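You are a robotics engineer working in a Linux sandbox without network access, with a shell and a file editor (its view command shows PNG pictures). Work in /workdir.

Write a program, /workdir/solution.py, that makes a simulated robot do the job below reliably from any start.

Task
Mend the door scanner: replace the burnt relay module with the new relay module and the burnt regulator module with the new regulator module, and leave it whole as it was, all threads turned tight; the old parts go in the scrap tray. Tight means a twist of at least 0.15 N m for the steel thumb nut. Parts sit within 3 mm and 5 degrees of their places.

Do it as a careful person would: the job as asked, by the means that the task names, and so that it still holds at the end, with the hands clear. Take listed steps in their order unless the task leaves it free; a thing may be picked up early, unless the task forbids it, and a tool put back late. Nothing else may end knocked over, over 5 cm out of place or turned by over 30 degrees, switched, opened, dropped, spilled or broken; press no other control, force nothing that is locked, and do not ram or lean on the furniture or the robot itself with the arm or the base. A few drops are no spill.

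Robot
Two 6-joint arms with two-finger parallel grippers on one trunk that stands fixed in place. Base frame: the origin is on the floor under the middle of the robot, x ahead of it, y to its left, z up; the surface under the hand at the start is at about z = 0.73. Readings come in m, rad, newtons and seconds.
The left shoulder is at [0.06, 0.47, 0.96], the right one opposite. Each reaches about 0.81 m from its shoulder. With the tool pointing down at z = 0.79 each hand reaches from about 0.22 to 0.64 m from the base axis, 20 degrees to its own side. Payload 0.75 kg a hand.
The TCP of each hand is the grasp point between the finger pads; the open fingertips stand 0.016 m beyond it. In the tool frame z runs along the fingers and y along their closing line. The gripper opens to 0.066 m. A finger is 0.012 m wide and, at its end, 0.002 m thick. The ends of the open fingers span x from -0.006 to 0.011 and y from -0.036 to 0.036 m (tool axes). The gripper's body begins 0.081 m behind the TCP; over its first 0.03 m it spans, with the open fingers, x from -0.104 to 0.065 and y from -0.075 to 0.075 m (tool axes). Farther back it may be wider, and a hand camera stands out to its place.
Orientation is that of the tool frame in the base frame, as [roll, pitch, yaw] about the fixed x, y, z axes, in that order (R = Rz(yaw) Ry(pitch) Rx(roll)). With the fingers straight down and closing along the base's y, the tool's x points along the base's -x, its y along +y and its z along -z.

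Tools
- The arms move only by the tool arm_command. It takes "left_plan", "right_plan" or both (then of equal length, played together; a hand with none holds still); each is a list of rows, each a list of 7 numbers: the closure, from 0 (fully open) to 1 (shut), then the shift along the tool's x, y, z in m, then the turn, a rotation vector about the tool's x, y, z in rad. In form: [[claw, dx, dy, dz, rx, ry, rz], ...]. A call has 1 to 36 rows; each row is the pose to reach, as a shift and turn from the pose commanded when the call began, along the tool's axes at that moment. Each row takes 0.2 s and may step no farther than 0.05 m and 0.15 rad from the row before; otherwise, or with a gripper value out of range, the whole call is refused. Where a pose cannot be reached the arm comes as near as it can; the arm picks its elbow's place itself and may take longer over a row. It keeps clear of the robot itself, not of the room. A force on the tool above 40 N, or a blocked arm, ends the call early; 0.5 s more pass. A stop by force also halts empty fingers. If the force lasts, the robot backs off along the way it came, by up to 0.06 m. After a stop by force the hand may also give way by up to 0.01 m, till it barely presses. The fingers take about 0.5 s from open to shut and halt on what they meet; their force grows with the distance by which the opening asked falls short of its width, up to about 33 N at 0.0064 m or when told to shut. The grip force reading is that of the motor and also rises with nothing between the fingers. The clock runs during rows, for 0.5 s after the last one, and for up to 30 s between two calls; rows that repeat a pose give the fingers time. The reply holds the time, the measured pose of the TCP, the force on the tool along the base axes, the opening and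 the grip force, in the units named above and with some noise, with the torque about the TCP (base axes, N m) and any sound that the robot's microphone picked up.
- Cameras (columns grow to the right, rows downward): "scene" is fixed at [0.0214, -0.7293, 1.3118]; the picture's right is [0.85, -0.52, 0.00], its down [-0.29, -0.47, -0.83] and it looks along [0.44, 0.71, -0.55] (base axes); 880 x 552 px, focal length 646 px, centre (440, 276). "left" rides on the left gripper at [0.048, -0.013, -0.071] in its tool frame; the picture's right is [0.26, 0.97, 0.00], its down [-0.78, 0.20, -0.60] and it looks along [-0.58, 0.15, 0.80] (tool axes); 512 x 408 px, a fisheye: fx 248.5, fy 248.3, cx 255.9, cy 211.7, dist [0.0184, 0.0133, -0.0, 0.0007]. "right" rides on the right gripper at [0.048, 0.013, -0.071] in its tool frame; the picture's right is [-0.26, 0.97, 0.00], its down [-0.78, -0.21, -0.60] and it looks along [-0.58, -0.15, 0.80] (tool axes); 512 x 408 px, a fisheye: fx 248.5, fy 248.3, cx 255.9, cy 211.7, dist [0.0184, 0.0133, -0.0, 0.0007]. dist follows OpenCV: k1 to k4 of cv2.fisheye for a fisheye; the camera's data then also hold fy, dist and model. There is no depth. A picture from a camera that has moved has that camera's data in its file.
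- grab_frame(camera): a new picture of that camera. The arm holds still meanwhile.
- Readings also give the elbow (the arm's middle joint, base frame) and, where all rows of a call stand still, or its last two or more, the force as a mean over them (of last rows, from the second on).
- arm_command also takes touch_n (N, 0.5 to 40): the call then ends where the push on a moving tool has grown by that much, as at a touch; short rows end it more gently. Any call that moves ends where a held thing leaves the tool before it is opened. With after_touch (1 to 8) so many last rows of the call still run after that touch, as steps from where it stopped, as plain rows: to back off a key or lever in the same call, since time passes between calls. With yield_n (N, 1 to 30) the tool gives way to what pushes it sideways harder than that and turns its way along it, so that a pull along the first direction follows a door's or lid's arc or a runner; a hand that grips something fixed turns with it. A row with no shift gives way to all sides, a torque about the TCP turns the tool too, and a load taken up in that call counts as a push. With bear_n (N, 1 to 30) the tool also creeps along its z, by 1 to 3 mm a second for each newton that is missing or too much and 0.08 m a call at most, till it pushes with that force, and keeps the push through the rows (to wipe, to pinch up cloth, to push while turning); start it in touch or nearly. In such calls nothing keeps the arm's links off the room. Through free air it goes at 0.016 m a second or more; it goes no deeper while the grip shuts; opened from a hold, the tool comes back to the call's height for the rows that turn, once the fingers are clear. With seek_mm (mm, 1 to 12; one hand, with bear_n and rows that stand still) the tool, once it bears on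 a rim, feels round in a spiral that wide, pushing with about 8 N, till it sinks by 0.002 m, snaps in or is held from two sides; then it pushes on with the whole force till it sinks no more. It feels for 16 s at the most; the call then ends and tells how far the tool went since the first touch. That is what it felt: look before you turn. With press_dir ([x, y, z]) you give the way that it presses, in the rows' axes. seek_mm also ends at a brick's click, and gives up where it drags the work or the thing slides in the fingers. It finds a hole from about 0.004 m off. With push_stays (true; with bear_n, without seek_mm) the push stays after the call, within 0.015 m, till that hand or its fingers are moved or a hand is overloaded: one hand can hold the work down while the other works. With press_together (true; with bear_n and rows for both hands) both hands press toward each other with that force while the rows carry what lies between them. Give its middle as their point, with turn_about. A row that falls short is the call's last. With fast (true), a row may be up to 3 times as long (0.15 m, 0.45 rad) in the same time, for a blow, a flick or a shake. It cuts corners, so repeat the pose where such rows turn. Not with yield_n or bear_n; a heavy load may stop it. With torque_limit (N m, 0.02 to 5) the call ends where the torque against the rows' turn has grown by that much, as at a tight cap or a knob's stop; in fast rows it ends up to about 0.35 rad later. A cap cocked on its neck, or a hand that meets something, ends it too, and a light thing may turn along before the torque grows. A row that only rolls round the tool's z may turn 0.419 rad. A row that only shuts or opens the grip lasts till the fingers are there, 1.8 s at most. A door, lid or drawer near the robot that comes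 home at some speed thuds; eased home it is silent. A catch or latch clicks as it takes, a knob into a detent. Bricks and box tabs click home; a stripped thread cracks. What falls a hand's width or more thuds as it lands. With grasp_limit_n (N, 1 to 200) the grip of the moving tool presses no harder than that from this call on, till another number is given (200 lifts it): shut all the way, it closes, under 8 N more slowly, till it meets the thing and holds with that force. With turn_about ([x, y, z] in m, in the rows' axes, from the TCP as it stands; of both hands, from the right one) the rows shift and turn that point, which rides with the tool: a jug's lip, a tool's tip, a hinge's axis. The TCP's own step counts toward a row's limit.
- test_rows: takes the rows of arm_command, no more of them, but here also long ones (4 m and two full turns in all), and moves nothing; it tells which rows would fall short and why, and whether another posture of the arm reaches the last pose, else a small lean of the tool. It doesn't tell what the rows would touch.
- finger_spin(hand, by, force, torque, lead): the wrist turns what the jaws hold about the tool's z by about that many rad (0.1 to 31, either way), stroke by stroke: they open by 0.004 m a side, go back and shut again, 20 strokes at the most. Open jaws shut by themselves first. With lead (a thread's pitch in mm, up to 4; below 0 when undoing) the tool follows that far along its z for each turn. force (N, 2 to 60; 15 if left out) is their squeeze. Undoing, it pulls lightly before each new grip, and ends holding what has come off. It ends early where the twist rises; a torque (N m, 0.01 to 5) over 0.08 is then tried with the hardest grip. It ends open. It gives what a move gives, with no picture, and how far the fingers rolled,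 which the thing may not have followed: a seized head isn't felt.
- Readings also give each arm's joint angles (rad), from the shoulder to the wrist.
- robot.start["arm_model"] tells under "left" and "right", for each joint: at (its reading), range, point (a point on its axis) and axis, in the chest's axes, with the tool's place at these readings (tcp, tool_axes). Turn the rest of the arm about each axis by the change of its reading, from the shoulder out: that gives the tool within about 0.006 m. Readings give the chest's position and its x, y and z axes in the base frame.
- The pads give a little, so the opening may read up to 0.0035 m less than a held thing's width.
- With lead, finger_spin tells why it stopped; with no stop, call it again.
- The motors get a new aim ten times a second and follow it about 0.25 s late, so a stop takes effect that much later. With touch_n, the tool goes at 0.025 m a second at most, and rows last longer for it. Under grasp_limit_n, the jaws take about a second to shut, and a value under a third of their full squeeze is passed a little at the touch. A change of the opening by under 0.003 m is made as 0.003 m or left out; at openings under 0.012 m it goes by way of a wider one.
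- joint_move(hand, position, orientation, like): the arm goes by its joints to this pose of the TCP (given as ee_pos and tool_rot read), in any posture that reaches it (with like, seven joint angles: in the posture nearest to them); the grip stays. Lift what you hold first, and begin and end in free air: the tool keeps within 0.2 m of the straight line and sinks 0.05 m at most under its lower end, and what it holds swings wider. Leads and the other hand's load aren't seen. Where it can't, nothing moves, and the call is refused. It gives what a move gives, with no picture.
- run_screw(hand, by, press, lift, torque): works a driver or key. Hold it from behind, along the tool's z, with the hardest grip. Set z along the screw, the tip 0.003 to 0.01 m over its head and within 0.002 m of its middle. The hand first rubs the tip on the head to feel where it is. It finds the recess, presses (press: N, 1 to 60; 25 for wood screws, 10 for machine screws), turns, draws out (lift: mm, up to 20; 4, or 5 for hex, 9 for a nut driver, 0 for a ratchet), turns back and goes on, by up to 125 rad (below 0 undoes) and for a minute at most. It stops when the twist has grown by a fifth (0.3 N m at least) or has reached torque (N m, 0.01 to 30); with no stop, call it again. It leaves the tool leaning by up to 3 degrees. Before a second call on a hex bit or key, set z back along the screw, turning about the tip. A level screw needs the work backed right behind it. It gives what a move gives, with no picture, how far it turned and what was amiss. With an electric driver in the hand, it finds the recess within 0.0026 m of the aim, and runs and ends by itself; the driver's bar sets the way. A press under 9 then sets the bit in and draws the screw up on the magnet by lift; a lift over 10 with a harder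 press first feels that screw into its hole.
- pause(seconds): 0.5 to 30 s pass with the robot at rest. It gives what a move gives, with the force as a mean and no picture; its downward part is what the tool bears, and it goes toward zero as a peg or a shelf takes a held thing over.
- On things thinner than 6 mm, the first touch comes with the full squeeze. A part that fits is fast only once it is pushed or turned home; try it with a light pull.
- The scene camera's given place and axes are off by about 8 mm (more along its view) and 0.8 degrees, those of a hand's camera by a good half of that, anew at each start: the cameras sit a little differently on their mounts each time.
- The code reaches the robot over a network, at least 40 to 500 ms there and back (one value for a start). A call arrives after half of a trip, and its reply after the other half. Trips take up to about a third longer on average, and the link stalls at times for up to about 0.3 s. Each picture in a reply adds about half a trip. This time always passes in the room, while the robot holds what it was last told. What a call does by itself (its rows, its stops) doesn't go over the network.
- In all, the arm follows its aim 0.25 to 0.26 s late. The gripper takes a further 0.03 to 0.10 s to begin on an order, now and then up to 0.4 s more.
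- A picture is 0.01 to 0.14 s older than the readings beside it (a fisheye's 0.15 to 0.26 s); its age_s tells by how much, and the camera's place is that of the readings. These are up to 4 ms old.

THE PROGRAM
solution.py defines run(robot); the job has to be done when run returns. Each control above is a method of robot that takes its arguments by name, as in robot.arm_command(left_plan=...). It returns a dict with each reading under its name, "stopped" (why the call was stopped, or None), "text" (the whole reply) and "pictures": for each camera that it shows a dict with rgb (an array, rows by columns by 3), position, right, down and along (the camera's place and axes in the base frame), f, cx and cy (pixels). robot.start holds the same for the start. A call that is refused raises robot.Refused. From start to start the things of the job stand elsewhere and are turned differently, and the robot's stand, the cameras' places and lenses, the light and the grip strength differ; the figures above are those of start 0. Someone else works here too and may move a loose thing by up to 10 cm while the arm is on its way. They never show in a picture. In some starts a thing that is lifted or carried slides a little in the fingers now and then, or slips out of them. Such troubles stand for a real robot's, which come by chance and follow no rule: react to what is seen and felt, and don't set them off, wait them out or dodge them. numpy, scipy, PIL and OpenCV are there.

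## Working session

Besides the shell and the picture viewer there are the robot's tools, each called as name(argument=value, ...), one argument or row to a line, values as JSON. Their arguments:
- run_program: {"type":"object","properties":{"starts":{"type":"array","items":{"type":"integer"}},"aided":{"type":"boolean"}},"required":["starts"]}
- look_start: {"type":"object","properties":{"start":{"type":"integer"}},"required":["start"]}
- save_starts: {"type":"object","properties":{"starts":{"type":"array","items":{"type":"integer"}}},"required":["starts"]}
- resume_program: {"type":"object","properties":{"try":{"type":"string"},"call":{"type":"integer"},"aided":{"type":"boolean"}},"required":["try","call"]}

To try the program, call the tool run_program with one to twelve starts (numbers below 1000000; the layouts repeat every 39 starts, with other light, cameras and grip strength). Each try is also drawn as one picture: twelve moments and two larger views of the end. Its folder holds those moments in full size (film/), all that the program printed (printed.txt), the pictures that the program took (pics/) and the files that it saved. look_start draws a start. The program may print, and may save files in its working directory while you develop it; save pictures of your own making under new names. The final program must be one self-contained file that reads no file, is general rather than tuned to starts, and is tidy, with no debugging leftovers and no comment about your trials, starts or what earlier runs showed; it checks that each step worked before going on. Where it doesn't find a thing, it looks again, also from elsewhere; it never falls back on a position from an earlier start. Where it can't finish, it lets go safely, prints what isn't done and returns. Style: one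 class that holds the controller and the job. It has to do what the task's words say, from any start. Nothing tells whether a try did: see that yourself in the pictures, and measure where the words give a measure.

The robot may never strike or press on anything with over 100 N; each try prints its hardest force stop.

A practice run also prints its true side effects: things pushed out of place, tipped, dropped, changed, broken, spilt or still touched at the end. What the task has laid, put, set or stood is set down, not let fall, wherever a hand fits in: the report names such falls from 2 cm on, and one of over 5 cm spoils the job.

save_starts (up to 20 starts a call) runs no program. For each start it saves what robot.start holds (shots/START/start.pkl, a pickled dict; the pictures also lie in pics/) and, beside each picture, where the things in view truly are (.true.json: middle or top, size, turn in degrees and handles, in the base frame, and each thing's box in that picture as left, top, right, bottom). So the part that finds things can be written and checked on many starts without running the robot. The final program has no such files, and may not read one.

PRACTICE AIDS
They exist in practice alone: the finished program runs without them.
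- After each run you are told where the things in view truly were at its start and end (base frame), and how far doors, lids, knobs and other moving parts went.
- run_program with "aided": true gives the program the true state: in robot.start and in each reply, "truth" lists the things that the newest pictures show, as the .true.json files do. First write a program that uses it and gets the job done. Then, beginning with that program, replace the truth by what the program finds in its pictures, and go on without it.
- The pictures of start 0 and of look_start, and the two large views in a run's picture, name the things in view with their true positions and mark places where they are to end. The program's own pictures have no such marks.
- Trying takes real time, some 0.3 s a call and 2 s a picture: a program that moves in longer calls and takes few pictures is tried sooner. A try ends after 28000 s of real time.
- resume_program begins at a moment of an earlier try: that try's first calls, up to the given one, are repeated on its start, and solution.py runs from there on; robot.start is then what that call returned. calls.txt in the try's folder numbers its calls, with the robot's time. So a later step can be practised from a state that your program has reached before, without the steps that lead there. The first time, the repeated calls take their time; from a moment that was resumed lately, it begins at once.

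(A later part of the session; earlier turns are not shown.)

```bash
cd /workdir && cat src/1_geo.py
```

```text
"""Mend the door scanner: swap its two burnt modules for the new ones and close it up again.

The arms are soft and their readings are off, so all fine work goes by the hand cameras: models of the parts are
fitted to the edges in each picture, and one Kalman filter keeps the parts' poses together with the arms' errors.
A hand's pose is that of the point midway between its fingertips.
"""
from functools import cache
from itertools import combinations, islice, product
from operator import itemgetter
from types import SimpleNamespace

import cv2
import numpy as np
from scipy.linalg import block_diag
from scipy.spatial.transform import Rotation

MM = 0.001
UP = np.array([0.0, 0.0, 1.0])
DOWN = np.diag([-1.0, 1.0, -1.0])
BOARD_TOP = 0.741
BOARD_COLOUR = (110, 125, 140)
first_of = itemgetter(0)


# Poses

def turn(vector):
    return Rotation.from_rotvec(vector).as_matrix()


def turn_of(matrix):
    return Rotation.from_matrix(matrix[:3, :3]).as_rotvec()


def yaw_of(pose):
    return np.arctan2(pose[1, 0] - pose[0, 1], pose[0, 0] + pose[1, 1])


def frame(place=(0, 0, 0), axes=np.eye(3)):
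    pose = np.eye(4)
    pose[:3, :3], pose[:3, 3] = axes, place
    return pose


def standing(place, yaw=0.0, height=BOARD_TOP):
    return frame((place[0], place[1], height), turn(yaw * UP))


def inverse(pose):
    return frame(-pose[:3, :3].T @ pose[:3, 3], pose[:3, :3].T)


def apply(pose, points):
    return np.asarray(points) @ pose[:3, :3].T + pose[:3, 3]


def unit(vectors):
    return vectors / (np.linalg.norm(vectors, axis=-1, keepdims=True) + 1e-12)


def nudge(step, pivot):
    """The motion that turns by step[3:] about the pivot and shifts by step[:3]."""
    axes = turn(step[3:])
    return frame(pivot + step[:3] - axes @ pivot, axes)


def moved(pose, shift, twist=(0, 0, 0)):
    return nudge(np.r_[shift, twist], pose[:3, 3]) @ pose


def raised(pose, height):
    return moved(pose, height * UP)


def backed(pose, distance):
    return pose @ frame(-distance * UP)


def tilt_of(pose):
    return np.arccos(np.clip(pose[2, 2], -1, 1))


def difference(goal, pose):
    """The shift and turn, in the outer frame's axes, that lead from a pose to a goal."""
    return np.r_[goal[:3, 3] - pose[:3, 3], turn_of(goal[:3, :3] @ pose[:3, :3].T)]


def spiral(count, gap):
    """Level shifts that begin with none and spread evenly outward."""
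    numbers = np.arange(count)
    return gap * np.sqrt(numbers)[:, None] * np.c_[np.cos(2.4 * numbers), np.sin(2.4 * numbers), 0 * numbers]


def carried(lever):
    """What turns a nudge about one point into the same nudge about a point this far from it."""
    return np.block([[np.eye(3), np.cross(np.eye(3), lever).T], [np.zeros((3, 3)), np.eye(3)]])


# Shapes. A solid is a row: round or not, middle, half sizes, colour, and the weight of its edges in a fit, which is
# negative for bare metal, whose brightness can't be foretold. A body is a pair of solids and their pose.

def block(x, y, across, along, foot, top, colour=(0, 0, 0), weight=1):
    return [0, *(MM * np.array([x, y, (foot + top) / 2, across / 2, along / 2, (top - foot) / 2])), *colour, weight]


def disc(x, y, diameter, foot, top, colour, weight=1):
    return [1, *block(x, y, diameter, diameter, foot, top, colour, weight)[1:]]


def bounds(bodies):
    """The lowest and the highest corner of the upright box round bodies."""
    signs = np.array(list(product((-1, 1), repeat=3)))[:, None]
    points = np.vstack([apply(pose, solids[:, 1:4] + signs * solids[:, 4:7]).reshape(-1, 3) for solids, pose in bodies])
    return points.min(0), points.max(0)


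def middle_of(bodies):
    return np.mean(bounds(bodies), 0)


def gap_between(box, other):
    return np.maximum(other[0] - box[1], box[0] - other[1])[..., :2].max(-1)


def crossings(solids, pose, origins, directions):
    """How far rays go till they enter, and till they leave, the extent of each solid along each of its axes."""
    origin = apply(inverse(pose), origins)[:, None] - solids[:, 1:4]
    way = (directions @ pose[:3, :3] + 1e-12)[:, None]
    middle, half = -origin / way, solids[:, 4:7] / np.abs(way)
    near, far = middle - half, middle + half
    discs = solids[:, 0] == 1
    flat = (way[..., :2] ** 2).sum(-1)
    closest = -(origin[:, discs, :2] * way[..., :2]).sum(-1) / flat
    chord = closest ** 2 - ((origin[:, discs, :2] ** 2).sum(-1) - solids[discs, 4] ** 2) / flat
    chord = np.where(chord > 0, np.sqrt(np.abs(chord)), -np.inf)
    near[:, discs, :2], far[:, discs, :2] = (closest - chord)[..., None], (closest + chord)[..., None]
    return near, far


def cast(eye, directions, bodies):
    """Depth, colour and face number of what rays meet first among bodies."""
    count = len(directions)
    depth, colour, face = np.full(count, np.inf), np.full((count, 3), BOARD_COLOUR, float), np.full(count, -1)
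    for number, (solids, pose) in enumerate(bodies):
        near, far = crossings(solids, pose, eye[None], directions)
        enter = near.max(-1)
        enter[(enter > far.min(-1)) | (enter < 0)] = np.inf
        first, each = enter.argmin(1), np.arange(count)
        side, nearer = near[each, first].argmax(-1), enter[each, first] < depth
        depth[nearer] = enter[each, first][nearer]
        colour[nearer] = (solids[first, 7:10] * np.where(np.abs(pose[2, side]) > 0.7, 1, 0.7)[:, None])[nearer]
        face[nearer] = (1000 * number + 3 * first + side)[nearer]
    return depth, colour, face


def overlap(points, way, bodies, margin=0.0):
    """How far points must go this way to be past all bodies by a margin."""
    most = -np.inf
    for solids, pose in bodies:
        solids = solids + margin * np.isin(np.arange(11), (4, 5, 6))
        size = np.linalg.norm(np.abs(solids[:, 1:4]) + solids[:, 4:7], axis=1).max()
        near, far = crossings(solids, pose, points[np.linalg.norm(np.cross(points - pose[:3, 3], way), axis=1) < size], way[None])
        most = far.min(-1)[far.min(-1) > near.max(-1)].max(initial=most)
    return most


def outline(solids, eye, spacing):
    """Points, tangents and solid numbers along the edges of solids, as seen from an eye in their frame."""
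    points, tangents, owners = [], [], []
    for number, solid in enumerate(solids):
        middle, half = solid[1:4], solid[4:7]
        step = spacing * np.linalg.norm(middle - eye)
        levels = (1, -1) if half[2] > 0.3 * MM else (1,)
        lines = []
        if solid[0]:
            angle = np.linspace(0, 2 * np.pi, max(10, int(2 * np.pi * half[0] / step)), endpoint=False)
            ring = np.c_[np.cos(angle), np.sin(angle), 0 * angle]
            for level in levels:
                points.append(middle + half * (ring + level * UP))
                tangents.append(np.cross(UP, ring))
            towards = eye - middle
            spread = np.arccos(half[0] / max(half[0], np.hypot(*towards[:2])))
            for angle in np.arctan2(towards[1], towards[0]) + np.array([-spread, spread]):
                lines.append(([np.cos(angle), np.sin(angle), 0], 2))
        else:
            for a in (-1, 1):
                lines += [([0, a, level], 0) for level in levels] + [([a, 0, level], 1) for level in levels]
                lines += [([a, b, 0], 2) for b in (-1, 1)]
        for corner, axis in lines:
            count = min(int(2 * half[axis] / step + 0.3), 40)
            along = (np.arange(count) + 0.7) / (count + 0.4) * 2 - 1
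            points.append(middle + half * (corner + along[:, None] * np.eye(3)[axis]))
            tangents.append(np.tile(np.eye(3)[axis], (count, 1)))
        owners += [number] * (sum(map(len, points)) - len(owners))
    return np.vstack(points), np.vstack(tangents), np.array(owners, int)


def skeleton(bodies):
    """Points along all edges of bodies."""
    return np.vstack([apply(pose, outline(solids, 10 * UP, 0.0008)[0]) for solids, pose in bodies] + [np.zeros((0, 3))])


def struts(corners, count):
    """Points along the lines between all corners of a convex shape."""
    return np.vstack([np.linspace(first, last, count) for first, last in combinations(corners, 2)])


def lying(solids, tilt):
    """The pose in which solids, tilted by this rotation vector, rest on the origin."""
    points = skeleton([(solids, frame(axes=turn(tilt)))])
    return frame(-np.r_[(points.min(0) + points.max(0))[:2] / 2, points[:, 2].min()], turn(tilt))


# Pictures

def project(lens, points):
    """Pixels of points given in a fisheye's frame."""
    side = np.hypot(points[:, 0], points[:, 1]) + 1e-12
    angle = np.arctan2(side, points[:, 2])
    radius = angle * np.polyval([*lens["dist"][::-1], 1], angle ** 2)
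    return points[:, :2] * (radius / side)[:, None] * [lens["f"], lens["fy"]] + [lens["cx"], lens["cy"]]


def rays(lens, pixels):
    """Unit rays in a fisheye's frame through pixels."""
    flat = (pixels - [lens["cx"], lens["cy"]]) / [lens["f"], lens["fy"]]
    angle = radius = np.linalg.norm(flat, axis=1) + 1e-12
    for _ in range(8):
        angle = radius / np.polyval([*lens["dist"][::-1], 1], angle ** 2)
    return np.c_[flat * (np.sin(angle) / radius)[:, None], np.cos(angle)]


def pixels_of(view, points):
    return project(view.lens, apply(inverse(view.pose), points))


def tone(rgb):
    """Log colours, with brightness counting less than hue so that shadows matter little."""
    logs = np.log(np.asarray(rgb, np.float32) + 12)
    return logs - 0.6 * logs.mean(-1, keepdims=True)


def sample(image, pixels):
    pixels = pixels.astype(np.float32)
    return cv2.remap(image, pixels[..., 0], pixels[..., 1], cv2.INTER_LINEAR, borderMode=cv2.BORDER_REPLICATE)


def contrast(change, expected):
    """The part of a change of tone that is as expected, and the size expected; where none is, any change will do."""
    size, grey = np.linalg.norm(expected, axis=-1), expected.mean(-1, keepdims=True)
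    hue = expected - grey
    way = unit(hue + grey * np.minimum(grey ** 2 / ((hue ** 2).mean(-1, keepdims=True) + 1e-9), 1))
    along = np.where(size > 0, (change * way).sum(-1), np.linalg.norm(change, axis=-1))
    return along, np.where(size > 0, np.minimum(size, 0.7), 0.3)


def edges_seen(view, bodies, others, spacing=0.016):
    """The bodies' edge points that the view should show, with the change of tone expected across each."""
    eye, found = view.pose[:3, 3], []
    for number, (solids, pose) in enumerate(bodies):
        point, tangent, owner = outline(solids, apply(inverse(pose), eye), spacing)
        found.append((apply(pose, point), tangent @ pose[:3, :3].T, 1000 * number + 3 * owner, solids[owner, 10]))
    points, tangents, owners, weights = map(np.concatenate, zip(*found))
    pixels = pixels_of(view, points)
    along = pixels_of(view, points + MM * tangents) - pixels
    normals, reach = unit(along[:, ::-1] * [1, -1]), np.linalg.norm(points - eye, axis=1)
    beside = pixels + np.array([-2.2, -0.15, 0.15, 2.2])[:, None, None] * normals
    depth, colour, face = cast(eye, rays(view.lens, beside.reshape(-1, 2)) @ view.pose[:3, :3].T, bodies + others)
    depth, colour, face = depth.reshape(4, -1), colour.reshape(4, -1, 3), face.reshape(4, -1)
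    own = ((face >= owners) & (face < owners + 3) & (np.abs(depth - reach) < 2 * MM))[1:3].any(0)
    change = (tone(colour[2]) - tone(colour[1])) * (weights > 0)[:, None]
    alone = np.abs(colour[[0, 3]] - colour[[1, 2]]).max((0, 2)) < 1
    size = np.where(weights < 0, 1, np.linalg.norm(change, axis=1))
    weights = np.abs(weights) * np.where(alone, 1, 0.3) * np.minimum(size / 0.4, 1) ** 2
    keep = own & (face[1] != face[2]) & (size > 0.05)
    keep &= (sample(view.clear, pixels[None])[0] > 0) & (np.linalg.norm(along, axis=1) * reach > 0.06)
    return SimpleNamespace(points=points[keep], normals=normals[keep], change=change[keep], owners=owners[keep],
                           weights=weights[keep])


def edges_of(view, bodies, others):
    """The edges of bodies that move as one among others, as a function of their motion."""
    return lambda motion: edges_seen(view, [(solids, motion @ pose) for solids, pose in bodies], others)


def slopes(view, points, pivot):
    """Pixels of points, and how they shift with each part of a nudge."""
    pixels = pixels_of(view, points)
    shifted = [pixels_of(view, apply(nudge(step, pivot), points)) for step in 1e-5 * np.eye(6)]
    return pixels, (np.stack(shifted, -1) - pixels[..., None]) / 1e-5


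def measure(view, edges, pixels, span):
    """How far along its normal each edge lies from its pixel, and how clearly it shows."""
    steps = np.arange(-span - 2, span + 2.1, 0.5)
    each = np.arange(len(pixels))
    line = pixels[:, None] + steps[:, None] * edges.normals[:, None]
    aside = edges.normals[:, None, ::-1] * [1, -1]
    profile = sum(sample(view.rgb, line + k * aside) for k in (-1, 0, 1)) / 3
    change = tone(profile[:, 4:]) - tone(profile[:, :-4])
    response, size = contrast(change, edges.change[:, None])
    match = response / (np.linalg.norm(change, axis=2) + 1e-6)
    peak = (response[:, 1:-1] >= response[:, :-2]) & (response[:, 1:-1] >= response[:, 2:])
    clarity = (np.clip(response / (0.03 + 0.35 * size), 0, 1) * np.clip(2 * match - 0.5, 0, 1))[:, 1:-1] * peak
    best = (clarity * np.exp(-0.5 * (steps[3:-3] / span) ** 2)).argmax(1)
    local = profile[each[:, None], np.clip(best[:, None] + 3 + np.arange(-5, 6), 0, len(steps) - 1)]
    rise = np.einsum("nsc,nc->ns", np.diff(local, axis=1), unit(local[:, 8] - local[:, 2]))
    rise = np.clip(rise - 0.3 * rise.max(1, keepdims=True), 0, None) ** 2
    offset = steps[best + 3] + (rise * (np.arange(-4.5, 5) / 2)).sum(1) / (rise.sum(1) + 1e-9)
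    return offset, clarity[each, best]


def search(view, edges, pivot, root):
    """The nudge, among those that the spread allows, that lays the edges best on the picture."""
    rng = np.random.default_rng(0)
    pixels, slope = slopes(view, edges.points, pivot)
    width = np.sqrt(((slope @ root) ** 2).sum((1, 2)).mean())
    best, scale = np.zeros((1, 6)), 1.0
    while width * scale > 1.2:
        blur = np.clip(width * scale / 5, 1, 3)
        tries = best[rng.integers(len(best), size=1000)] + scale * rng.normal(size=(1000, 6))
        tries[:len(best)] = best
        few = rng.permutation(len(pixels))[:200]
        smooth = cv2.GaussianBlur(view.tones, (0, 0), blur)
        spots = pixels[few] + np.tensordot(tries @ root.T, slope[few], (1, 2))
        across = (0.7 + blur) * edges.normals[few]
        response, size = contrast(sample(smooth, spots + across) - sample(smooth, spots - across), edges.change[few])
        score = np.clip(response / (0.03 + 0.5 * size), -0.2, 1) @ edges.weights[few] / edges.weights[few].sum()
        best = tries[np.argsort(0.004 * (tries ** 2).sum(1) - score)[:15]]
        scale *= 0.55
    return root @ best[0]


def share_of(edges, found):
    """The share of edges found, in which the few short ones that fix a long thing's place count as much as the rest."""
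    moments = [(edges.normals.T * weights) @ edges.normals + 0.03 * weights.sum() * np.eye(2)
               for weights in (edges.weights * found, edges.weights)]
    return np.sqrt(np.linalg.det(moments[0]) / np.linalg.det(moments[1]))


def fit(view, model, pivot, root, motion=None):
    """Move a model till its edges lie on the view's picture, beginning with the given motion or with a search.

    root is a square root of the covariance of the nudge about the pivot. Returns the motion, the share of the edges
    found in place (None if they are out of sight), and the covariance that is left.
    """
    unseen = np.eye(4), None, root @ root.T
    if motion is None:
        edges = model(np.eye(4))
        if len(edges.points) < 12:
            return unseen
        motion = nudge(search(view, edges, pivot, root), pivot)
    for spans in ((4, 3, 3), (2.5, 2, 2)):
        edges, start = model(motion), inverse(motion)
        if len(edges.points) < 12:
            return unseen
        for span in spans:
            pixels, slope = slopes(view, apply(motion @ start, edges.points), apply(motion, pivot))
            offsets, found = measure(view, edges, pixels, span)
            rows = np.einsum("ni,nij->nj", edges.normals, slope) @ root
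            gone = np.linalg.solve(root, np.r_[apply(motion, pivot) - pivot, turn_of(motion)])
            step = np.zeros(6)
            for _ in range(5):
                weighted = rows.T * edges.weights * found / (1 + ((offsets - rows @ step) / (0.35 * span)) ** 2) ** 2
                normal = weighted @ rows + np.eye(6)
                step = np.linalg.solve(normal, weighted @ offsets - gone)
            motion = nudge(root @ step, apply(motion, pivot)) @ motion
    return motion, share_of(edges, found * (np.abs(offsets - rows @ step) < 1)), root @ np.linalg.inv(normal) @ root.T


def resemblance(view, bodies, others):
    """The correlation between the picture's colours and those expected of bodies and what lies round them."""
    corners = pixels_of(view, np.array(list(product(*zip(*bounds(bodies))))))
    pixels = np.array(list(product(*np.linspace(corners.min(0), corners.max(0), 30).T)))
    pixels = pixels[sample(view.clear, pixels[None])[0] > 0]
    if len(pixels) < 200:
        return 0
    colours = cast(view.pose[:3, 3], rays(view.lens, pixels) @ view.pose[:3, :3].T, bodies + others)[1]
    expected, seen = (unit((tones - tones.mean(0)).ravel()) for tones in (tone(colours), sample(view.tones, pixels[None])[0]))
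    return expected @ seen


def grain(tones):
    """How clearly and in which direction tones change, whichever side is the brighter."""
    rows, columns = np.gradient(tones, axis=(0, 1))
    doubled = ((rows + 1j * columns) ** 2).sum(2)
    return np.dstack([doubled.real, doubled.imag]) / (np.abs(doubled)[..., None] + 0.001)


def correlate(image, pattern):
    return sum(cv2.filter2D(image[..., k], -1, pattern[..., k]) for k in range(image.shape[2]))


def look_alikes(view, bodies, area, level, count):
    """Scores and poses of the spots in an area, this far over the board, that look most like the bodies from above."""
    cell, eye = np.linalg.norm(bounds(bodies)[1][:2]) / 12, 50 * UP
    across = cell * np.arange(-16, 17)
    directions = unit(np.array(list(product(across, across, [0]))) - eye)
    depth, _, face = cast(eye, directions, bodies)
    height = BOARD_TOP + level + eye[2] - np.median(depth[face >= 0])
    xs, ys = (np.arange(first - 8 * cell, last + 8 * cell, cell) for first, last in zip(*area))
    grid = np.stack(np.meshgrid(xs, ys, [height], indexing="ij"), -1)[:, :, 0]
    pixels = pixels_of(view, grid.reshape(-1, 3)).reshape(len(xs), len(ys), 2)
    clear = sample(view.clear, pixels) > 0
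    if not clear.any():
        return []
    tones = sample(cv2.GaussianBlur(view.tones, (0, 0), 0.3 * view.lens["f"] * cell / (view.pose[2, 3] - height)), pixels)
    lines = grain(tones) * clear[..., None]
    tones = (tones - np.median(tones[clear], axis=0)) * clear[..., None]
    yaws, scores = np.arange(24) * np.pi / 12, []
    for yaw in yaws:
        _, colour, face = cast(eye, directions @ turn(yaw * UP), bodies)
        support = cv2.dilate((face >= 0).reshape(33, 33).astype(np.float32), np.ones((7, 7)))
        support /= support.sum()
        pattern = cv2.GaussianBlur(tone(colour).reshape(33, 33, 3), (0, 0), 0.6)
        drawing = grain(pattern)
        pattern -= np.tensordot(support, pattern)
        own = np.tensordot(support, pattern ** 2).sum()
        seen = cv2.filter2D((tones ** 2).sum(2), -1, support) - (cv2.filter2D(tones, -1, support) ** 2).sum(2)
        scores.append(correlate(tones, support[..., None] * pattern) / np.sqrt(own * (seen + 0.2 * own))
                      + correlate(lines, drawing) / np.linalg.norm(drawing, axis=2).sum())
    best, found = np.max(scores, 0) * clear, []
    while len(found) < count and best.max() > 0.3:
        spot = np.unravel_index(best.argmax(), best.shape)
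        yaw = yaws[np.argmax([score[spot] for score in scores])]
        found.append((best[spot], standing(grid[spot], yaw, BOARD_TOP + level)))
        best[np.linalg.norm(grid - grid[spot], axis=2) < 8 * cell] = 0
    return found
```

```bash
cd /workdir && cat src/2_arm.py src/3_ctl.py
```

```text
# The arms

JOINTS = [0, 1, 3, 4, 5, 6]
TIPS = frame((0.0033, 0, 0.0163))
WRIST = np.array([-0.0033, 0, -0.2163])
OPEN = 0.066
MOUNTS = {"left": frame((0.0447, -0.0128, -0.0871), turn((-0.544, -0.4188, 1.2642))),
          "right": frame((0.0447, 0.0128, -0.0871), turn((-0.4485, -0.5824, 1.7594)))}
FINGER_EDGES = MM * np.array([[(2.7, 0.1, 0.1), (-2.9, 0, -0.1)], [(-6, 0.3, -3.2), (-24.5, 5.4, -55.2)],
                              [(13.1, 18, -39.4), (5.5, 2.8, -2.6)]])
FINGER_HULLS = [MM * np.array([(5.7, 0, 0.7), (5.7, 2, 0.7), (-5.3, 0, 0.7), (-28, 6, -66), (16, 23, -51), (16, 4, -51)]),
                MM * np.array([(x, y, z) for x, z in ((15, -40), (22, -49), (21, -62), (7, -94), (-27, -94), (-27, -66))
                               for y in (3, 30)])]
# The fronts of the gripper's rail, of the box that stands out on one side and of the camera on the other
BODY_FACES = [MM * np.array(list(product(xs, (-y, y), [z])))
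              for xs, y, z in (((-32, 32), 75, -95), ((-105, -32), 25, -105), ((25, 62), 35, -69))]
# An arm's errors: its stand (6), its joints' zeros (6), their sag (4) and its camera's mount (6)
ERROR_SPREAD = np.array([0.01] * 3 + [0.004, 0.004, 0.05] + [0.02] * 3 + [0.04] * 3 + [0.02] * 4
                        + [0.004, 0.003, 0.005] + [0.005] * 3)
WOBBLE = np.array([0.0004] * 3 + [0.003] * 3)
# By joint: N m for each rad of lag, the lag that friction causes, and how much that lag varies
STIFFNESS = np.array([80, 330, 230, 50, 100, 10])
SLACK = np.array([0.002, 0.014, 0.006, 0.002, 0.004, 0.004])
JERK = np.array([0.001, 0.002, 0.004, 0.002, 0.003, 0.003])


def forward(arm, angles):
    """The hand's pose at these joint angles, and its Jacobian."""
    motion, axes, points = np.eye(4), [], []
    for axis, point, axes_turned in zip(arm.axes, arm.points, turn(arm.axes * (angles - arm.rest)[:, None])):
        axes.append(motion[:3, :3] @ axis)
        points.append(apply(motion, point))
        motion = motion @ frame(point - axes_turned @ point, axes_turned)
    pose = motion @ arm.tips
    return pose, np.c_[np.cross(axes, pose[:3, 3] - points), axes].T


def stretch(arm, pose):
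    """The way from the shoulder to the wrist."""
    return apply(pose, WRIST) - arm.points[1]


def solve(arm, goal, angles):
    """Joint angles near the given ones that bring the hand nearest to a goal."""
    way = stretch(arm, goal)
    goal = moved(goal, unit(way) * min(0, 0.597 - np.linalg.norm(way)))
    for _ in range(40):
        pose, slope = forward(arm, angles)
        step = np.linalg.solve(slope.T @ slope + 1e-5 * np.eye(6), slope.T @ difference(goal, pose))
        angles = angles + step * min(1, 0.4 / (np.abs(step).max() + 1e-12))
        angles[2] = max(angles[2], 0.22)
        if np.abs(step).max() < 1e-5:
            break
    return angles


def true_pose(arm, angles, errors):
    """Where the hand truly is at these joint readings, given the arm's errors."""
    pose, slope = forward(arm, angles)
    lever = slope[2] + np.cross(slope[3:].T, -0.116 * pose[:3, 2])[:, 2]
    sag = np.r_[0, errors[12:16] * lever[1:5], 0]
    return nudge(errors[:6], np.array([0.45, 0, 0.78])) @ forward(arm, angles + errors[6:12] + sag)[0]


def mount(hand, errors):
    return moved(MOUNTS[hand.name], errors[16:19], errors[19:22])


def camera_at(view, errors):
    return true_pose(view.hand.arm, view.angles, errors) @ mount(view.hand, errors)


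def camera_pose(picture):
    axes = np.array([picture["right"], picture["down"], picture["along"]]).T
    return frame(picture["position"], Rotation.from_matrix(axes).as_matrix())


def finger_edges(view, pose, width):
    """The fingers' outline, as a function of their motion."""
    points, tangents = [], []
    for side in (1, -1):
        for (first, last), count in zip(FINGER_EDGES * [1, side, 1] + [0, side * width / 2, 0], (5, 22, 18)):
            points.append(np.linspace(first, last, count))
            tangents.append(np.tile(side * unit(first - last), (count, 1)))
    points, tangents = np.vstack(points), np.vstack(tangents)
    along = pixels_of(view, apply(pose, points + MM * tangents)) - pixels_of(view, apply(pose, points))
    change = np.tile(tone([130, 135, 140]) - tone([45, 45, 45]), (len(points), 1))
    return lambda motion: SimpleNamespace(points=apply(motion @ pose, points), normals=unit(along[:, ::-1] * [1, -1]),
                                          change=change, weights=np.ones(len(points)))


def hand_points(*widths):
    """Points all over the hand, with its fingers at each of these widths."""
    finger = np.vstack([struts(FINGER_HULLS[0], 13), struts(FINGER_HULLS[1][::2] + [0, 0.027, 0], 3)])
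    return np.vstack([(finger + [0, width / 2, 0]) * [1, side, 1] for width, side in product(widths, (1, -1))]
                     + [struts(face, 12) for face in BODY_FACES])


def crowding(pose, widths, bodies):
    """How far a hand must back off from a pose to be clear of bodies, with its fingers at each of these widths."""
    return max(0, overlap(apply(pose, hand_points(*widths)), -pose[:3, 2], bodies, 0.0013))


def strain(arm, poses):
    """How badly these poses suit an arm: without end if they are too far from it or too near."""
    wrists = poses[..., :3, :3] @ WRIST + poses[..., :3, 3]
    ways = wrists - arm.points[1]
    reach, room = np.linalg.norm(ways, axis=-1), np.linalg.norm([ways[..., :2], wrists[..., :2]], axis=-1).min(0)
    cost = 10 * np.maximum(reach - 0.565, 0) + 0.02 * (poses[..., :3, 0] * unit(ways)).sum(-1)
    return np.where((reach < 0.582) & (room > 0.22), cost, np.inf)


def grasps_of(pinches, lean):
    """Cost, width and pose of each way to put the fingers on these pinches, leaning about their line by up to so much."""
    leans = 0.08 * np.arange(-round(lean / 0.08), round(lean / 0.08) + 1)
    return [(0.3 * (each is not pinches[0]), each.width, backed(each.pose @ frame(axes=turn(flip * UP) @ turn((0, by, 0))), -DEPTH))
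            for each, flip, by in product(pinches, (0, np.pi), leans)]


def tipping(grasp):
    """The least tilt, as a rotation vector, with which a thing in this grasp comes down before the hand does."""
    steepest = 0.81 if grasp[2, 0] > 0 else 0.88
    return max(0, np.pi - tilt_of(grasp) - steepest) * unit(np.cross(UP, grasp[:3, 2]))


# The parts, in mm. pinches: the pairs of faces by which the fingers can take a part, the usual one first; seat: its
# place on the back plate; mouth: how far over its seat it first meets its studs or sockets; keyed: its ends differ.

def part(solids, pinches=(), seat=(0, 0, 0), mouth=0, weight=0, keyed=False):
    return dict(solids=np.array(solids, float), pinches=pinches, seat=frame(MM * np.array(seat)), mouth=MM * mouth,
                weight=weight, keyed=keyed)


def pinch(middle, width, twist):
    return SimpleNamespace(pose=frame(MM * np.array(middle), turn(twist) @ DOWN), width=MM * width)


ACROSS, ALONG, EDGEWAYS = (0, 0, np.pi / 2), (0, 0, 0), (np.pi / 2, 0, 0)


def module(solids, top, across, along, y):
    return part(solids, [top, pinch((0, 0, 8.8), along, ALONG), pinch((0, 0, 8.8), across, ACROSS)], (0, y, 10), 7.8, keyed=True)


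def relay(board, cube, weight):
    return module([block(0, 0, 26, 48, 8, 9.6, board, weight), block(2, 0, 15.6, 20, 9.6, 23.8, cube, weight),
                   block(0, 18.5, 8.1, 5.6, 0, 8, BLACK, weight), block(0, -18.5, 13.2, 5.6, 0, 8, BLACK, weight)],
                  pinch((2, 0, 18), 15.6, ACROSS), 26, 48, 28)


def regulator(board, sink, can, weight):
    return module([block(0, 0, 24, 42, 8, 9.6, board, weight), block(2, 3, 15, 18, 9.6, 24, sink, -0.3 * weight),
                   disc(3.1, -13, 7.5, 9.6, 20.5, can, 0.5 * weight), block(0, 15.5, 15.7, 5.6, 0, 8, BLACK, weight),
                   block(0, -15.5, 5.6, 5.6, 0, 8, BLACK, weight)], pinch((2, 3, 18), 15, ACROSS), 24, 42, -29)


def holes(top):
    return [disc(0, y, 7, top, top + 0.1, (40, 40, 40), 2) for y in (-66, 66)]


def thumb_nut(y):
    return part([disc(0, 0, 23.3, 4.3, 14, STEEL, -0.5), disc(0, 0, 12, 0, 4.3, STEEL, -0.3)]
                + [disc(0, 0, 6.45, z, z + 0.1, (60, 60, 60), 2) for z in (14, -0.1)],
                [pinch((0, 0, 9), 23.3, yaw * UP) for yaw in np.arange(4) * np.pi / 4], (0, y, 60), 11)


BLACK, CHARRED, STEEL, RED, ORANGE = (25, 25, 25), (45, 42, 42), (150, 150, 155), (190, 45, 45), (220, 110, 30)
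SOCKETS = ((46.5, 12.3), (9.5, 17), (-13.5, 19.9), (-44.5, 9.5))
PARTS = {
    "scanner": part([block(0, 0, 76, 196, 0, 6, (160, 170, 190)), block(0, 0, 46, 114, 6, 9.6, (20, 100, 60))]
                    + [disc(0, y, 5.2, 6, 71, STEEL, -0.3) for y in (-66, 66)]
                    + [block(0, y, across, 9, 9.6, 17.5, (45, 45, 48)) for y, across in SOCKETS],
                    [pinch((0, 0, 43), 58, ACROSS)], weight=6.4),
    "burnt relay": relay((70, 45, 42), CHARRED, 0.3),
    "burnt regulator": regulator((70, 60, 42), CHARRED, CHARRED, 0.3),
    "new relay": relay((170, 30, 35), (45, 75, 190), 1),
    "new regulator": regulator((200, 165, 40), STEEL, (70, 70, 130), 1),
    "clamp": part([block(0, 0, 18, 148, 29, 33, ORANGE), block(0, 0, 15, 90, 33, 39, ORANGE, 0.5)]
                  + [disc(0, y, 12, 0, 29, ORANGE, 0.5) for y in (-66, 66)] + holes(33),
                  [pinch((0, 0, 33), 18, ACROSS)] + [pinch((0, y, 9), 12, ALONG) for y in (-66, 66)], (0, 0, 6), 65),
    "coil board": part([block(0, 0, 44, 152, 7, 9, (35, 60, 160)), block(0, 0, 14, 24, 9, 14.2, (175, 175, 160))]
                       + [disc(0, y, 12, 0, 7, BLACK, 0) for y in (-66, 66)] + holes(9),
                       [pinch((0, 0, 13.5), 14, ACROSS), pinch((0, 0, 13.5), 24, ALONG), pinch((0, 0, 8), 44, ACROSS)]
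                       + [pinch((0, y, 2), 12, ALONG) for y in (-66, 66)], (0, 0, 39), 32),
    "cover": part([block(0, 0, 58, 170, 0, 54, (215, 215, 205)), block(0, 0, 44, 90, 54, 54.1, (35, 60, 100))] + holes(54),
                  [pinch((0, 0, 44), 58, ACROSS), pinch((0, 0, 27), 54, EDGEWAYS)], (0, 0, 6), 13.7),
    "left nut": thumb_nut(66),
    "right nut": thumb_nut(-66),
    "scrap tray": part([block(0, 0, 94, 144, 0, 4, RED, 0.3)] + [block(x, 0, 3, 150, 0, 28, RED) for x in (-48.5, 48.5)]
                       + [block(0, y, 100, 3, 0, 28, RED) for y in (-73.5, 73.5)]),
}
# The board round the scanner's place with the table under it, and the leaflet that leans behind it
SURROUNDINGS = [(np.array([block(-12, 0, 325, 800, -11, 0), block(0, 0, 2000, 2000, -200, -11)]), np.eye(4)),
                (np.array([block(0, 0, 20, 600, 0, 330)]), frame((0.165, 0, -0.011), turn((0, 0.61, 0))))]
STACK = ("cover", "coil board", "clamp")
PITCH = 1 * MM
THREAD = 6 * MM
TIGHT = 0.15

# The work
AREA = np.array([[0.15, -0.55], [0.66, 0.55]])
BOARD = np.array([[-0.165, -0.39], [0.135, 0.39]])
WORK_X = 0.375
FLAT = np.array([1, 1, 0, 0, 0, 12.0])
IN_HAND = np.array([0.002, 0.0004, 0.0015, 0.012, 0.04, 0.012])
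ANYHOW = np.array([0.01, 0.01, 0.01, 0.15, 0.15, 0.15])
SURE = 0.35
LIKELY = 0.45
MARGIN = 0.012
ROLL = 2.8
LEAN = 0.48
DEPTH = 0.005
EMPTY = 0.006
# How a fallen part may lie, the likeliest ways first, and how high over the board
RESTS = [(0, 0, 0), (0, 1.65, 0), (0, np.pi, 0), (0, 0.8, 0), (0, 2.4, 0), (0.5, 0, 0), (1.3, 0, 0), (2.4, 0, 0)]
LEVELS = [0, 0.03, 0.06]
FIRM, LIGHT = 200, 14


class Mender:
    """The controller and the job. A step that goes wrong raises RuntimeError and is tried again with free hands."""

    def __init__(self, robot):
        self.robot = robot
        self.doubt = np.zeros((0, 0))
        self.hands = [self.new_hand(name) for name in ("left", "right")]
        self.things = {name: self.new_thing(name) for name in PARTS}
        self.scanner, self.tray = self.things["scanner"], self.things["scrap tray"]
        for thing in self.things.values():
            if thing.mouth and not thing.name.startswith("new"):
                thing.parent, thing.lost = self.scanner, False
        self.board = self.home = self.work_place = None
        self.fixtures, self.traces, self.sounds, self.setbacks = [], [], "", 0
        self.read(robot.start)
        for hand in self.hands:
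            hand.command = hand.reading
            hand.skew = camera_pose(robot.start["pictures"][hand.name])[:3, 3] - (hand.reading @ MOUNTS[hand.name])[:3, 3]

    # What is known: the errors of both arms and the pose of each thing on what carries it

    def new_state(self, spread):
        self.doubt = block_diag(self.doubt, np.diag(spread ** 2))
        return slice(len(self.doubt) - len(spread), len(self.doubt))

    def new_hand(self, name):
        start = self.robot.start
        model, chest = start["arm_model"][name], frame(start["chest position"], np.array(start["chest axes"]).T)
        tool = frame(model["tcp"], Rotation.from_matrix(np.array(model["tool_axes"]).T).as_matrix())
        points = apply(chest, np.array(model["point"])[JOINTS])
        side = np.sign(points[0, 1])
        signs = np.array([-side, 1, 1, -side, 1, -side])
        arm = SimpleNamespace(rest=signs * np.array(model["at"])[JOINTS], points=points, signs=signs, tips=chest @ tool @ TIPS,
                              axes=signs[:, None] * unit(np.array(model["axis"])[JOINTS] @ chest[:3, :3].T))
        return SimpleNamespace(name=name, arm=arm, side=side, parent=None, opening=OPEN, resting=False, refuge=None,
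                               errors=np.zeros(22), at=self.new_state(ERROR_SPREAD), lag=np.c_[np.zeros(6), SLACK],
                               lag_doubt=np.array([np.diag([1, 0.1]) * (slack + 0.003) ** 2 for slack in SLACK]))

    def new_thing(self, name):
        return SimpleNamespace(name=name, local=PARTS[name]["seat"], parent=None, lost=True,
                               at=self.new_state(np.zeros(6)), **PARTS[name])

    def pose(self, item):
        if item is None:
            return np.eye(4)
        if hasattr(item, "arm"):
            return true_pose(item.arm, item.angles, item.errors)
        return self.pose(item.parent) @ item.local

    def rides(self, thing, carrier):
        return thing is carrier or (thing is not None and self.rides(thing.parent, carrier))

    def bodies(self, carrier, pose=None):
        """The bodies of all that rides on a carrier, where it is or if it had this pose."""
        motion = np.eye(4) if pose is None else pose @ inverse(self.pose(carrier))
        return [(each.solids, motion @ self.pose(each)) for each in self.things.values() if self.rides(each, carrier)]

    def others(self, carrier):
        return [(each.solids, self.pose(each)) for each in self.things.values()
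                if not (each.lost or getattr(each.parent, "lost", False) or self.rides(each, carrier))]

    def box(self, thing):
        return bounds(self.bodies(thing))

    def held(self, hand):
        return next((thing for thing in self.things.values() if thing.parent is hand), None)

    def loose(self):
        return [thing for thing in self.things.values() if thing.mouth and thing.parent is None and not thing.lost]
< truncated lines 289-316 >
...6, len(self.doubt)))
        slope = self.sway(item.parent, pivot)
        if hasattr(item, "arm"):
            pose_at = pose_at or (lambda errors: true_pose(item.arm, item.angles, errors))
            pose = pose_at(item.errors)
            own = np.array([difference(pose_at(item.errors + step), pose) for step in 1e-5 * np.eye(22)]).T / 1e-5
        else:
            pose, own = self.pose(item), np.kron(np.eye(2), self.pose(item.parent)[:3, :3])
        slope[:, item.at] += carried(pivot - pose[:3, 3]) @ own
        return slope

    def read(self, reply):
        self.sounds += reply.get("heard", "")
        for hand in self.hands:
            place, angles, joints, hand.width, hand.torque = (reply[f"{hand.name}_{key}"] for key in (
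                "ee_pos", "tool_rot", "joint angles", "width", "wrist_torque"))
            reading = frame(place, Rotation.from_euler("xyz", angles).as_matrix()) @ TIPS
            hand.here = dict(hand=hand.name, position=place, orientation=angles, like=joints)
            self.note(hand, reading, hand.arm.signs * np.array(joints)[JOINTS])
        return reply

    @staticmethod
    def note(hand, reading, angles):
        """Take the joint angles that agree best with both the joints' and the tool's readings."""
        pose, slope = forward(hand.arm, angles)
        weighted = slope.T * [100, 100, 100, 2, 2, 2]
        hand.angles = angles + np.linalg.solve(weighted @ slope + 0.3 * np.eye(6), weighted @ difference(reading, pose))
        hand.reading = reading

    # Seeing

    def view_of(self, hand, picture):
        self.note(hand, moved(camera_pose(picture), -hand.skew) @ inverse(MOUNTS[hand.name]), hand.angles)
        rgb = picture["rgb"].astype(np.float32)
        clear = np.pad(np.ones((len(rgb) - 8, rgb.shape[1] - 8), np.uint8), 4)
        rows, columns = np.indices(clear.shape)
        clear[np.hypot(columns - picture["cx"], rows - picture["cy"]) > 1.09 * picture["f"]] = 0
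        for side, hull in product((1, -1), FINGER_HULLS):
            corners = apply(inverse(mount(hand, hand.errors)), (hull + [0, hand.width / 2, 0]) * [1, side, 1])
            dense = np.linspace(corners[:, None], corners[None], 6).reshape(-1, 3)
            shape = cv2.convexHull(project(picture, dense).round().astype(np.int32))
            cv2.fillConvexPoly(clear, shape, 0)
            cv2.polylines(clear, [shape], True, 0, 5)
        view = SimpleNamespace(hand=hand, angles=hand.angles, rgb=rgb, tones=tone(rgb), lens=picture, clear=clear)
        view.pose = camera_at(view, hand.errors)
        return view

    def look(self, hand):
        return self.view_of(hand, self.robot.grab_frame(camera=hand.name)["pictures"][hand.name])

    def learn(self, view, item, model, least, guess=None):
        """Fit the edges of what rides on an item to the view, correct all that this tells of and return the share found.

        If that share is too small, nothing is corrected and 0 is returned.
        """
        hand, pivot = view.hand, self.pose(item)[:3, 3]
        slope = self.sway(item, pivot) - self.sway(hand, pivot, lambda errors: camera_at(view, errors))
        wobble = carried(pivot - true_pose(hand.arm, view.angles, hand.errors)[:3, 3]) * WOBBLE * (0.2 if self.rides(item, hand) else 1)
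        spread = slope @ self.doubt @ slope.T + wobble @ wobble.T
        view.pose = camera_at(view, hand.errors)
        motion, share, left = fit(view, model, pivot, np.linalg.cholesky(spread), guess)
        if (share or 0) < least:
            return 0
        gain = self.doubt @ slope.T @ np.linalg.inv(spread)
        step = gain @ np.r_[apply(motion, pivot) - pivot, turn_of(motion)]
        self.doubt = self.doubt - gain @ (spread - left) @ gain.T
        for each in self.hands:
            each.errors = each.errors + step[each.at]
        for each in self.things.values():
            each.local = moved(each.local, *np.split(step[each.at], 2))
        view.pose = camera_at(view, hand.errors)
        return share

    def see_fingers(self, view):
        self.learn(view, view.hand, finger_edges(view, self.pose(view.hand), view.hand.width), 0.6)

    def see(self, view, thing, least=SURE, guess=None):
        """How well the view shows a thing about where it should be."""
        return self.learn(view, thing, edges_of(view, self.bodies(thing), self.others(thing)), least, guess)

    def match(self, view, thing, pose, spread):
        """How well the view shows a thing near a pose, by its edges and its colours, and the pose in which it does."""
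        bodies, others = self.bodies(thing, pose), self.others(thing)
        motion, share, _ = fit(view, edges_of(view, bodies, others), middle_of(bodies), np.diag(spread))
        if share is None:
            return 0, pose
        return (share + resemblance(view, self.bodies(thing, motion @ pose), others)) / 2, motion @ pose

    def misfit(self, thing, pose):
        """How far a part in this pose would be from resting on something: without end if it were in or under another."""
        own, others = self.bodies(thing, pose), self.others(thing)
        points = skeleton(own)
        if overlap(np.r_[points.mean(0)[:2], points[:, 2].max() - 0.003][None], UP, others) > 0:
            return np.inf
        sunk = overlap(points, UP, self.fixtures)
        return max(sunk, -max(sunk, overlap(points, UP, others), overlap(skeleton(others), -UP, own)))

    def guesses(self, view, thing, place, within, rests, count):
        """Scores and poses in which the view may show a thing within some way of a place, the best first."""
        size, last, spots = np.linalg.norm(bounds([(thing.solids, np.eye(4))])[1][:2]), self.pose(thing), []
        area = np.clip(place[:2] + np.array([[-1], [1]]) * (within + size), *AREA)
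        for rest, level in product(*((rests, LEVELS) if thing.mouth else (rests[:1], LEVELS[:1]))):
            lie = lying(thing.solids, rest)
            spots += [(score, pose @ lie) for score, pose in look_alikes(view, self.bodies(thing, lie), area, level, 3)]
        poses = [pose for _, pose in sorted(spots, key=first_of, reverse=True)]
        if thing.mouth:
            seat = self.pose(self.scanner) @ thing.seat
            poses = [*islice((pose for pose in poses if self.misfit(thing, pose) < 0.02), count), last, seat, raised(seat, thing.mouth)]
        spread = [size / 8, size / 8, 0.008, *[0.15 if thing.mouth else 0.05] * 2, 0.12]
        found = []
        for pose in poses:
            turned = sorted([pose, pose @ frame(axes=turn(np.pi * UP))], key=lambda each: -each[:3, 1] @ last[:3, 1])
            found += [self.match(view, thing, each, spread) for each in turned[:1 + thing.keyed]]
        return sorted((each for each in found if not thing.mouth or self.misfit(thing, each[1]) < 0.02), key=first_of, reverse=True)

    # Moving

    def angles_for(self, hand, goal, angles):
        """The joint readings, near the given ones, at which the hand truly has this pose."""
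        for _ in range(2):
            told = forward(hand.arm, angles)[0]
            angles = solve(hand.arm, goal @ inverse(true_pose(hand.arm, angles, hand.errors)) @ told, angles)
        return angles

    def posture(self, hand, goal):
        """The joint readings for a goal anywhere in reach, with the elbow up and the wrist's roll in its range."""
        way = stretch(hand.arm, goal)
        angles = np.array([np.arctan2(way[1], way[0]), 0.5, 1.3, 0, 1.3, 0])
        angles[5] = yaw_of(forward(hand.arm, angles)[0][:3, :3].T @ goal[:3, :3])
        angles = self.angles_for(hand, goal, angles)
        angles[5] = (angles[5] + np.pi) % (2 * np.pi) - np.pi
        return angles

    def reaches(self, hand, pose):
        """Whether a hand gets to a pose along its fingers, with its joints well in range and clear of the robot."""
        near, there = (self.posture(hand, each) for each in (backed(pose, 0.06), backed(pose, -0.005)))
        if strain(hand.arm, pose) == np.inf or abs(there[3]) > 1.7 or not 0.25 < there[4] < 2.1 or abs(there[5]) > 2.9:
            return False
        commands = [forward(hand.arm, angles)[0] for angles in [*np.linspace(hand.angles, near, 9), there]]
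        return "fall short" not in self.robot.test_rows(**self.rows_for(hand, commands))["text"]

    def upright(self, hand, point, roll):
        """The pose that points straight down at a point with the wrist at this roll."""
        pose = frame(point, DOWN)
        return moved(pose, np.zeros(3), (self.posture(hand, pose)[5] - roll) * UP)

    @staticmethod
    def rows_for(hand, commands):
        steps = [TIPS @ inverse(hand.command) @ command @ inverse(TIPS) for command in commands]
        return {f"{hand.name}_plan": [np.r_[1 - hand.opening / OPEN, step[:3, 3], turn_of(step)].tolist() for step in steps]}

    def send(self, hand, commands, **options):
        """Run the hand through these commanded poses, a row each."""
        reply = self.read(self.robot.arm_command(**self.rows_for(hand, commands), **options))
        short = "out of reach" in reply["text"]
        hand.command, hand.resting = hand.reading if reply["stopped"] or short else commands[-1], False
        if self.held(hand) and hand.width < EMPTY:
            raise RuntimeError(f"the {self.held(hand).name} has slipped out of the fingers")
        if short:
            raise RuntimeError(f"the {hand.name} hand fell short")
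        if reply["stopped"] and "torque_limit" not in options:
            raise RuntimeError(f"the {hand.name} hand was stopped: {reply['stopped']}")
        return reply

    def follow(self, hand, path, free=True, lift=0, **options):
        """Lead the joints through these angles, each commanded ahead by as much as friction and a load hold it back.

        In free air, where the joints come to rest shows how much that is.
        """
        start, last, ways, commands = hand.angles, hand.angles, np.zeros(6), []
        lift += getattr(self.held(hand), "weight", 0)
        for angles in path:
            moves = np.abs(angles - last) > 0.4 * JERK
            ways, last = np.where(moves, np.sign(angles - last), ways), np.where(moves, angles, last)
            aim = angles + hand.lag[:, 0] + hand.lag[:, 1] * ways + lift * forward(hand.arm, angles)[1][2] / STIFFNESS
            commands.append(forward(hand.arm, aim)[0])
        calls = int(max(len(path) / 36, np.abs(path[-1] - start).sum() / 2.9)) + 1
        for rows in np.array_split(np.array(commands), calls):
            reply = self.send(hand, rows, fast=True, **options)
            if reply["stopped"]:
                return reply
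        for joint in np.flatnonzero(ways * (free and not lift)):
            row, doubt = np.array([1, ways[joint]]), hand.lag_doubt[joint]
            doubt += np.diag([0.1 + 4 * np.linalg.norm(last[:5] - start[:5]), 0.02]) * JERK[joint] ** 2
            gain = doubt @ row / (row @ doubt @ row + JERK[joint] ** 2)
            surprise = np.clip(aim[joint] - hand.angles[joint] - row @ hand.lag[joint], -0.02, 0.02)
            hand.lag[joint] = np.clip(hand.lag[joint] + gain * surprise, (-0.04, 0), (0.04, 0.02))
            doubt -= np.outer(gain, row @ doubt)
        return reply

    def line(self, hand, goal, pace=0.025, sweep=0.28):
        """Joint angles along a straight line of the fingertips, the hand turning as the joints would turn it."""
        first, last, start = hand.angles, self.posture(hand, goal), self.pose(hand)[:3, 3]
        count = int(max(np.linalg.norm(goal[:3, 3] - start) / pace, np.linalg.norm(last - first) / sweep)) + 1
        path = []
        for share in np.r_[np.arange(1, count) / count, 1 - 0.3 / count, 1]:
            angles = first + share * (last - first)
            axes = true_pose(hand.arm, angles, hand.errors)[:3, :3]
            path.append(self.angles_for(hand, frame(start + share * (goal[:3, 3] - start), axes), angles))
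        return path + path[-1:]

    def go(self, hand, goal, pace=0.025, sweep=0.28, **options):
        return self.follow(hand, self.line(hand, goal, pace, sweep), **options)

    def settle(self, hand, goal, near=0.0007, point=np.zeros(3)):
        """Bring a point of the hand to where it would be at the goal, with the least motion of the joints."""
        goal, tolerance = goal @ frame(point), near * np.array([1, 1, 1.6, 20, 20, 10])
        if np.linalg.norm(difference(goal, self.pose(hand) @ frame(point)) / tolerance) > 6:
            self.go(hand, goal @ frame(-point), pace=0.015)
        for _ in range(7):
            pose = self.pose(hand)
            miss = difference(goal, pose @ frame(point)) / tolerance
            if np.linalg.norm(miss) < 1.2:
                return
            slope = carried(pose[:3, :3] @ point) @ forward(hand.arm, hand.angles)[1] / tolerance[:, None]
            step = np.linalg.solve(slope.T @ slope + np.diag(0.02 / JERK ** 2), slope.T @ miss)
            self.follow(hand, [hand.angles + step] * 2)
        if np.linalg.norm(goal[:3, 3] - apply(self.pose(hand), point)) > 0.005:
            raise RuntimeError(f"something is in the way of the {hand.name} hand")

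    def sink(self, hand, depth):
        """Lower the hand by its shoulder alone, so that no other joint's lag can lead it astray."""
        step = np.eye(6)[1] * depth / -forward(hand.arm, hand.angles)[1][2, 1]
        self.follow(hand, [hand.angles + share * step for share in (0.3, 0.65, 1, 1)], free=False)

    def grip(self, hand, opening, squeeze=FIRM):
        hand.opening = min(opening, OPEN)
        self.send(hand, [hand.command] * 2, grasp_limit_n=squeeze)

    def travel(self, hand, goal):
        """Bring the hand and its load to a goal, or as near over it as keeps them above all things on the way."""
        start = self.pose(hand)
        poses = [start] + [true_pose(hand.arm, angles, hand.errors) for angles in self.line(hand, goal)[:-1]]
        own = np.vstack([hand_points(max(hand.width, hand.opening)), skeleton(self.bodies(hand, np.eye(4)))])
        points = np.vstack([apply(raised(pose, -pose[2, 3]), own) for pose in poses])
        level = overlap(points, UP, self.others(hand) + self.fixtures, MARGIN)
        if level > start[2, 3] + 2 * MM:
            self.go(hand, raised(start, level - start[2, 3]), pace=0.01 if self.held(hand) else 0.02)
        self.go(hand, raised(goal, max(0, level - goal[2, 3])), pace=0.01 if self.scanner.parent is hand else 0.025)

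    def rest(self, hand):
        if not hand.resting:
            self.travel(hand, frame((0.33, 0.3 * hand.side, BOARD_TOP + 0.17), DOWN))
            hand.resting = True

    def reset_command(self, hand):
        """Command a hand in free air to where it is: after a stop, what it was last told is known only roughly."""
        command = hand.reading
        self.read(self.robot.joint_move(**hand.here))
        hand.command = command

    def other_hand(self, hand):
        return self.hands[hand is self.hands[0]]

    def make_way_for(self, hand):
        self.rest(self.other_hand(hand))
```

```bash
cd /workdir && sed -n 66,100p src/3_ctl.py
```

```text
        return next((thing for thing in self.things.values() if thing.parent is hand), None)

    def loose(self):
        return [thing for thing in self.things.values() if thing.mouth and thing.parent is None and not thing.lost]

    def loosen(self, thing, spread, pivot=None):
        """Allow for a thing having shifted and turned by so much along and about its carrier's axes."""
        root = np.diag(spread) if pivot is None else carried(thing.local[:3, 3] - pivot) @ np.diag(spread)
        self.doubt[thing.at, thing.at] += root @ root.T

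    def attach(self, thing, parent, local, spread=np.zeros(6), pivot=None):
        thing.parent, thing.local = parent, local
        self.doubt[thing.at], self.doubt[:, thing.at] = 0, 0
        self.loosen(thing, spread, pivot)

    def lose(self, thing):
        self.attach(thing, None, self.pose(thing))
        self.traces.append(middle_of(self.bodies(thing)))
        thing.lost = True

    def beliefs(self):
        return self.doubt.copy(), [(each, vars(each).copy()) for each in [*self.hands, *self.things.values()]]

    def believe(self, doubt, items):
        self.doubt = doubt.copy()
        for each, state in items:
            vars(each).update(state)

    def sway(self, item, pivot, pose_at=None):
        """How an item is nudged about a pivot by each of the filter's states."""
        if item is None:
            return np.zeros((6, len(self.doubt)))
        slope = self.sway(item.parent, pivot)
        if hasattr(item, "arm"):
            pose_at = pose_at or (lambda errors: true_pose(item.arm, item.angles, errors))
```

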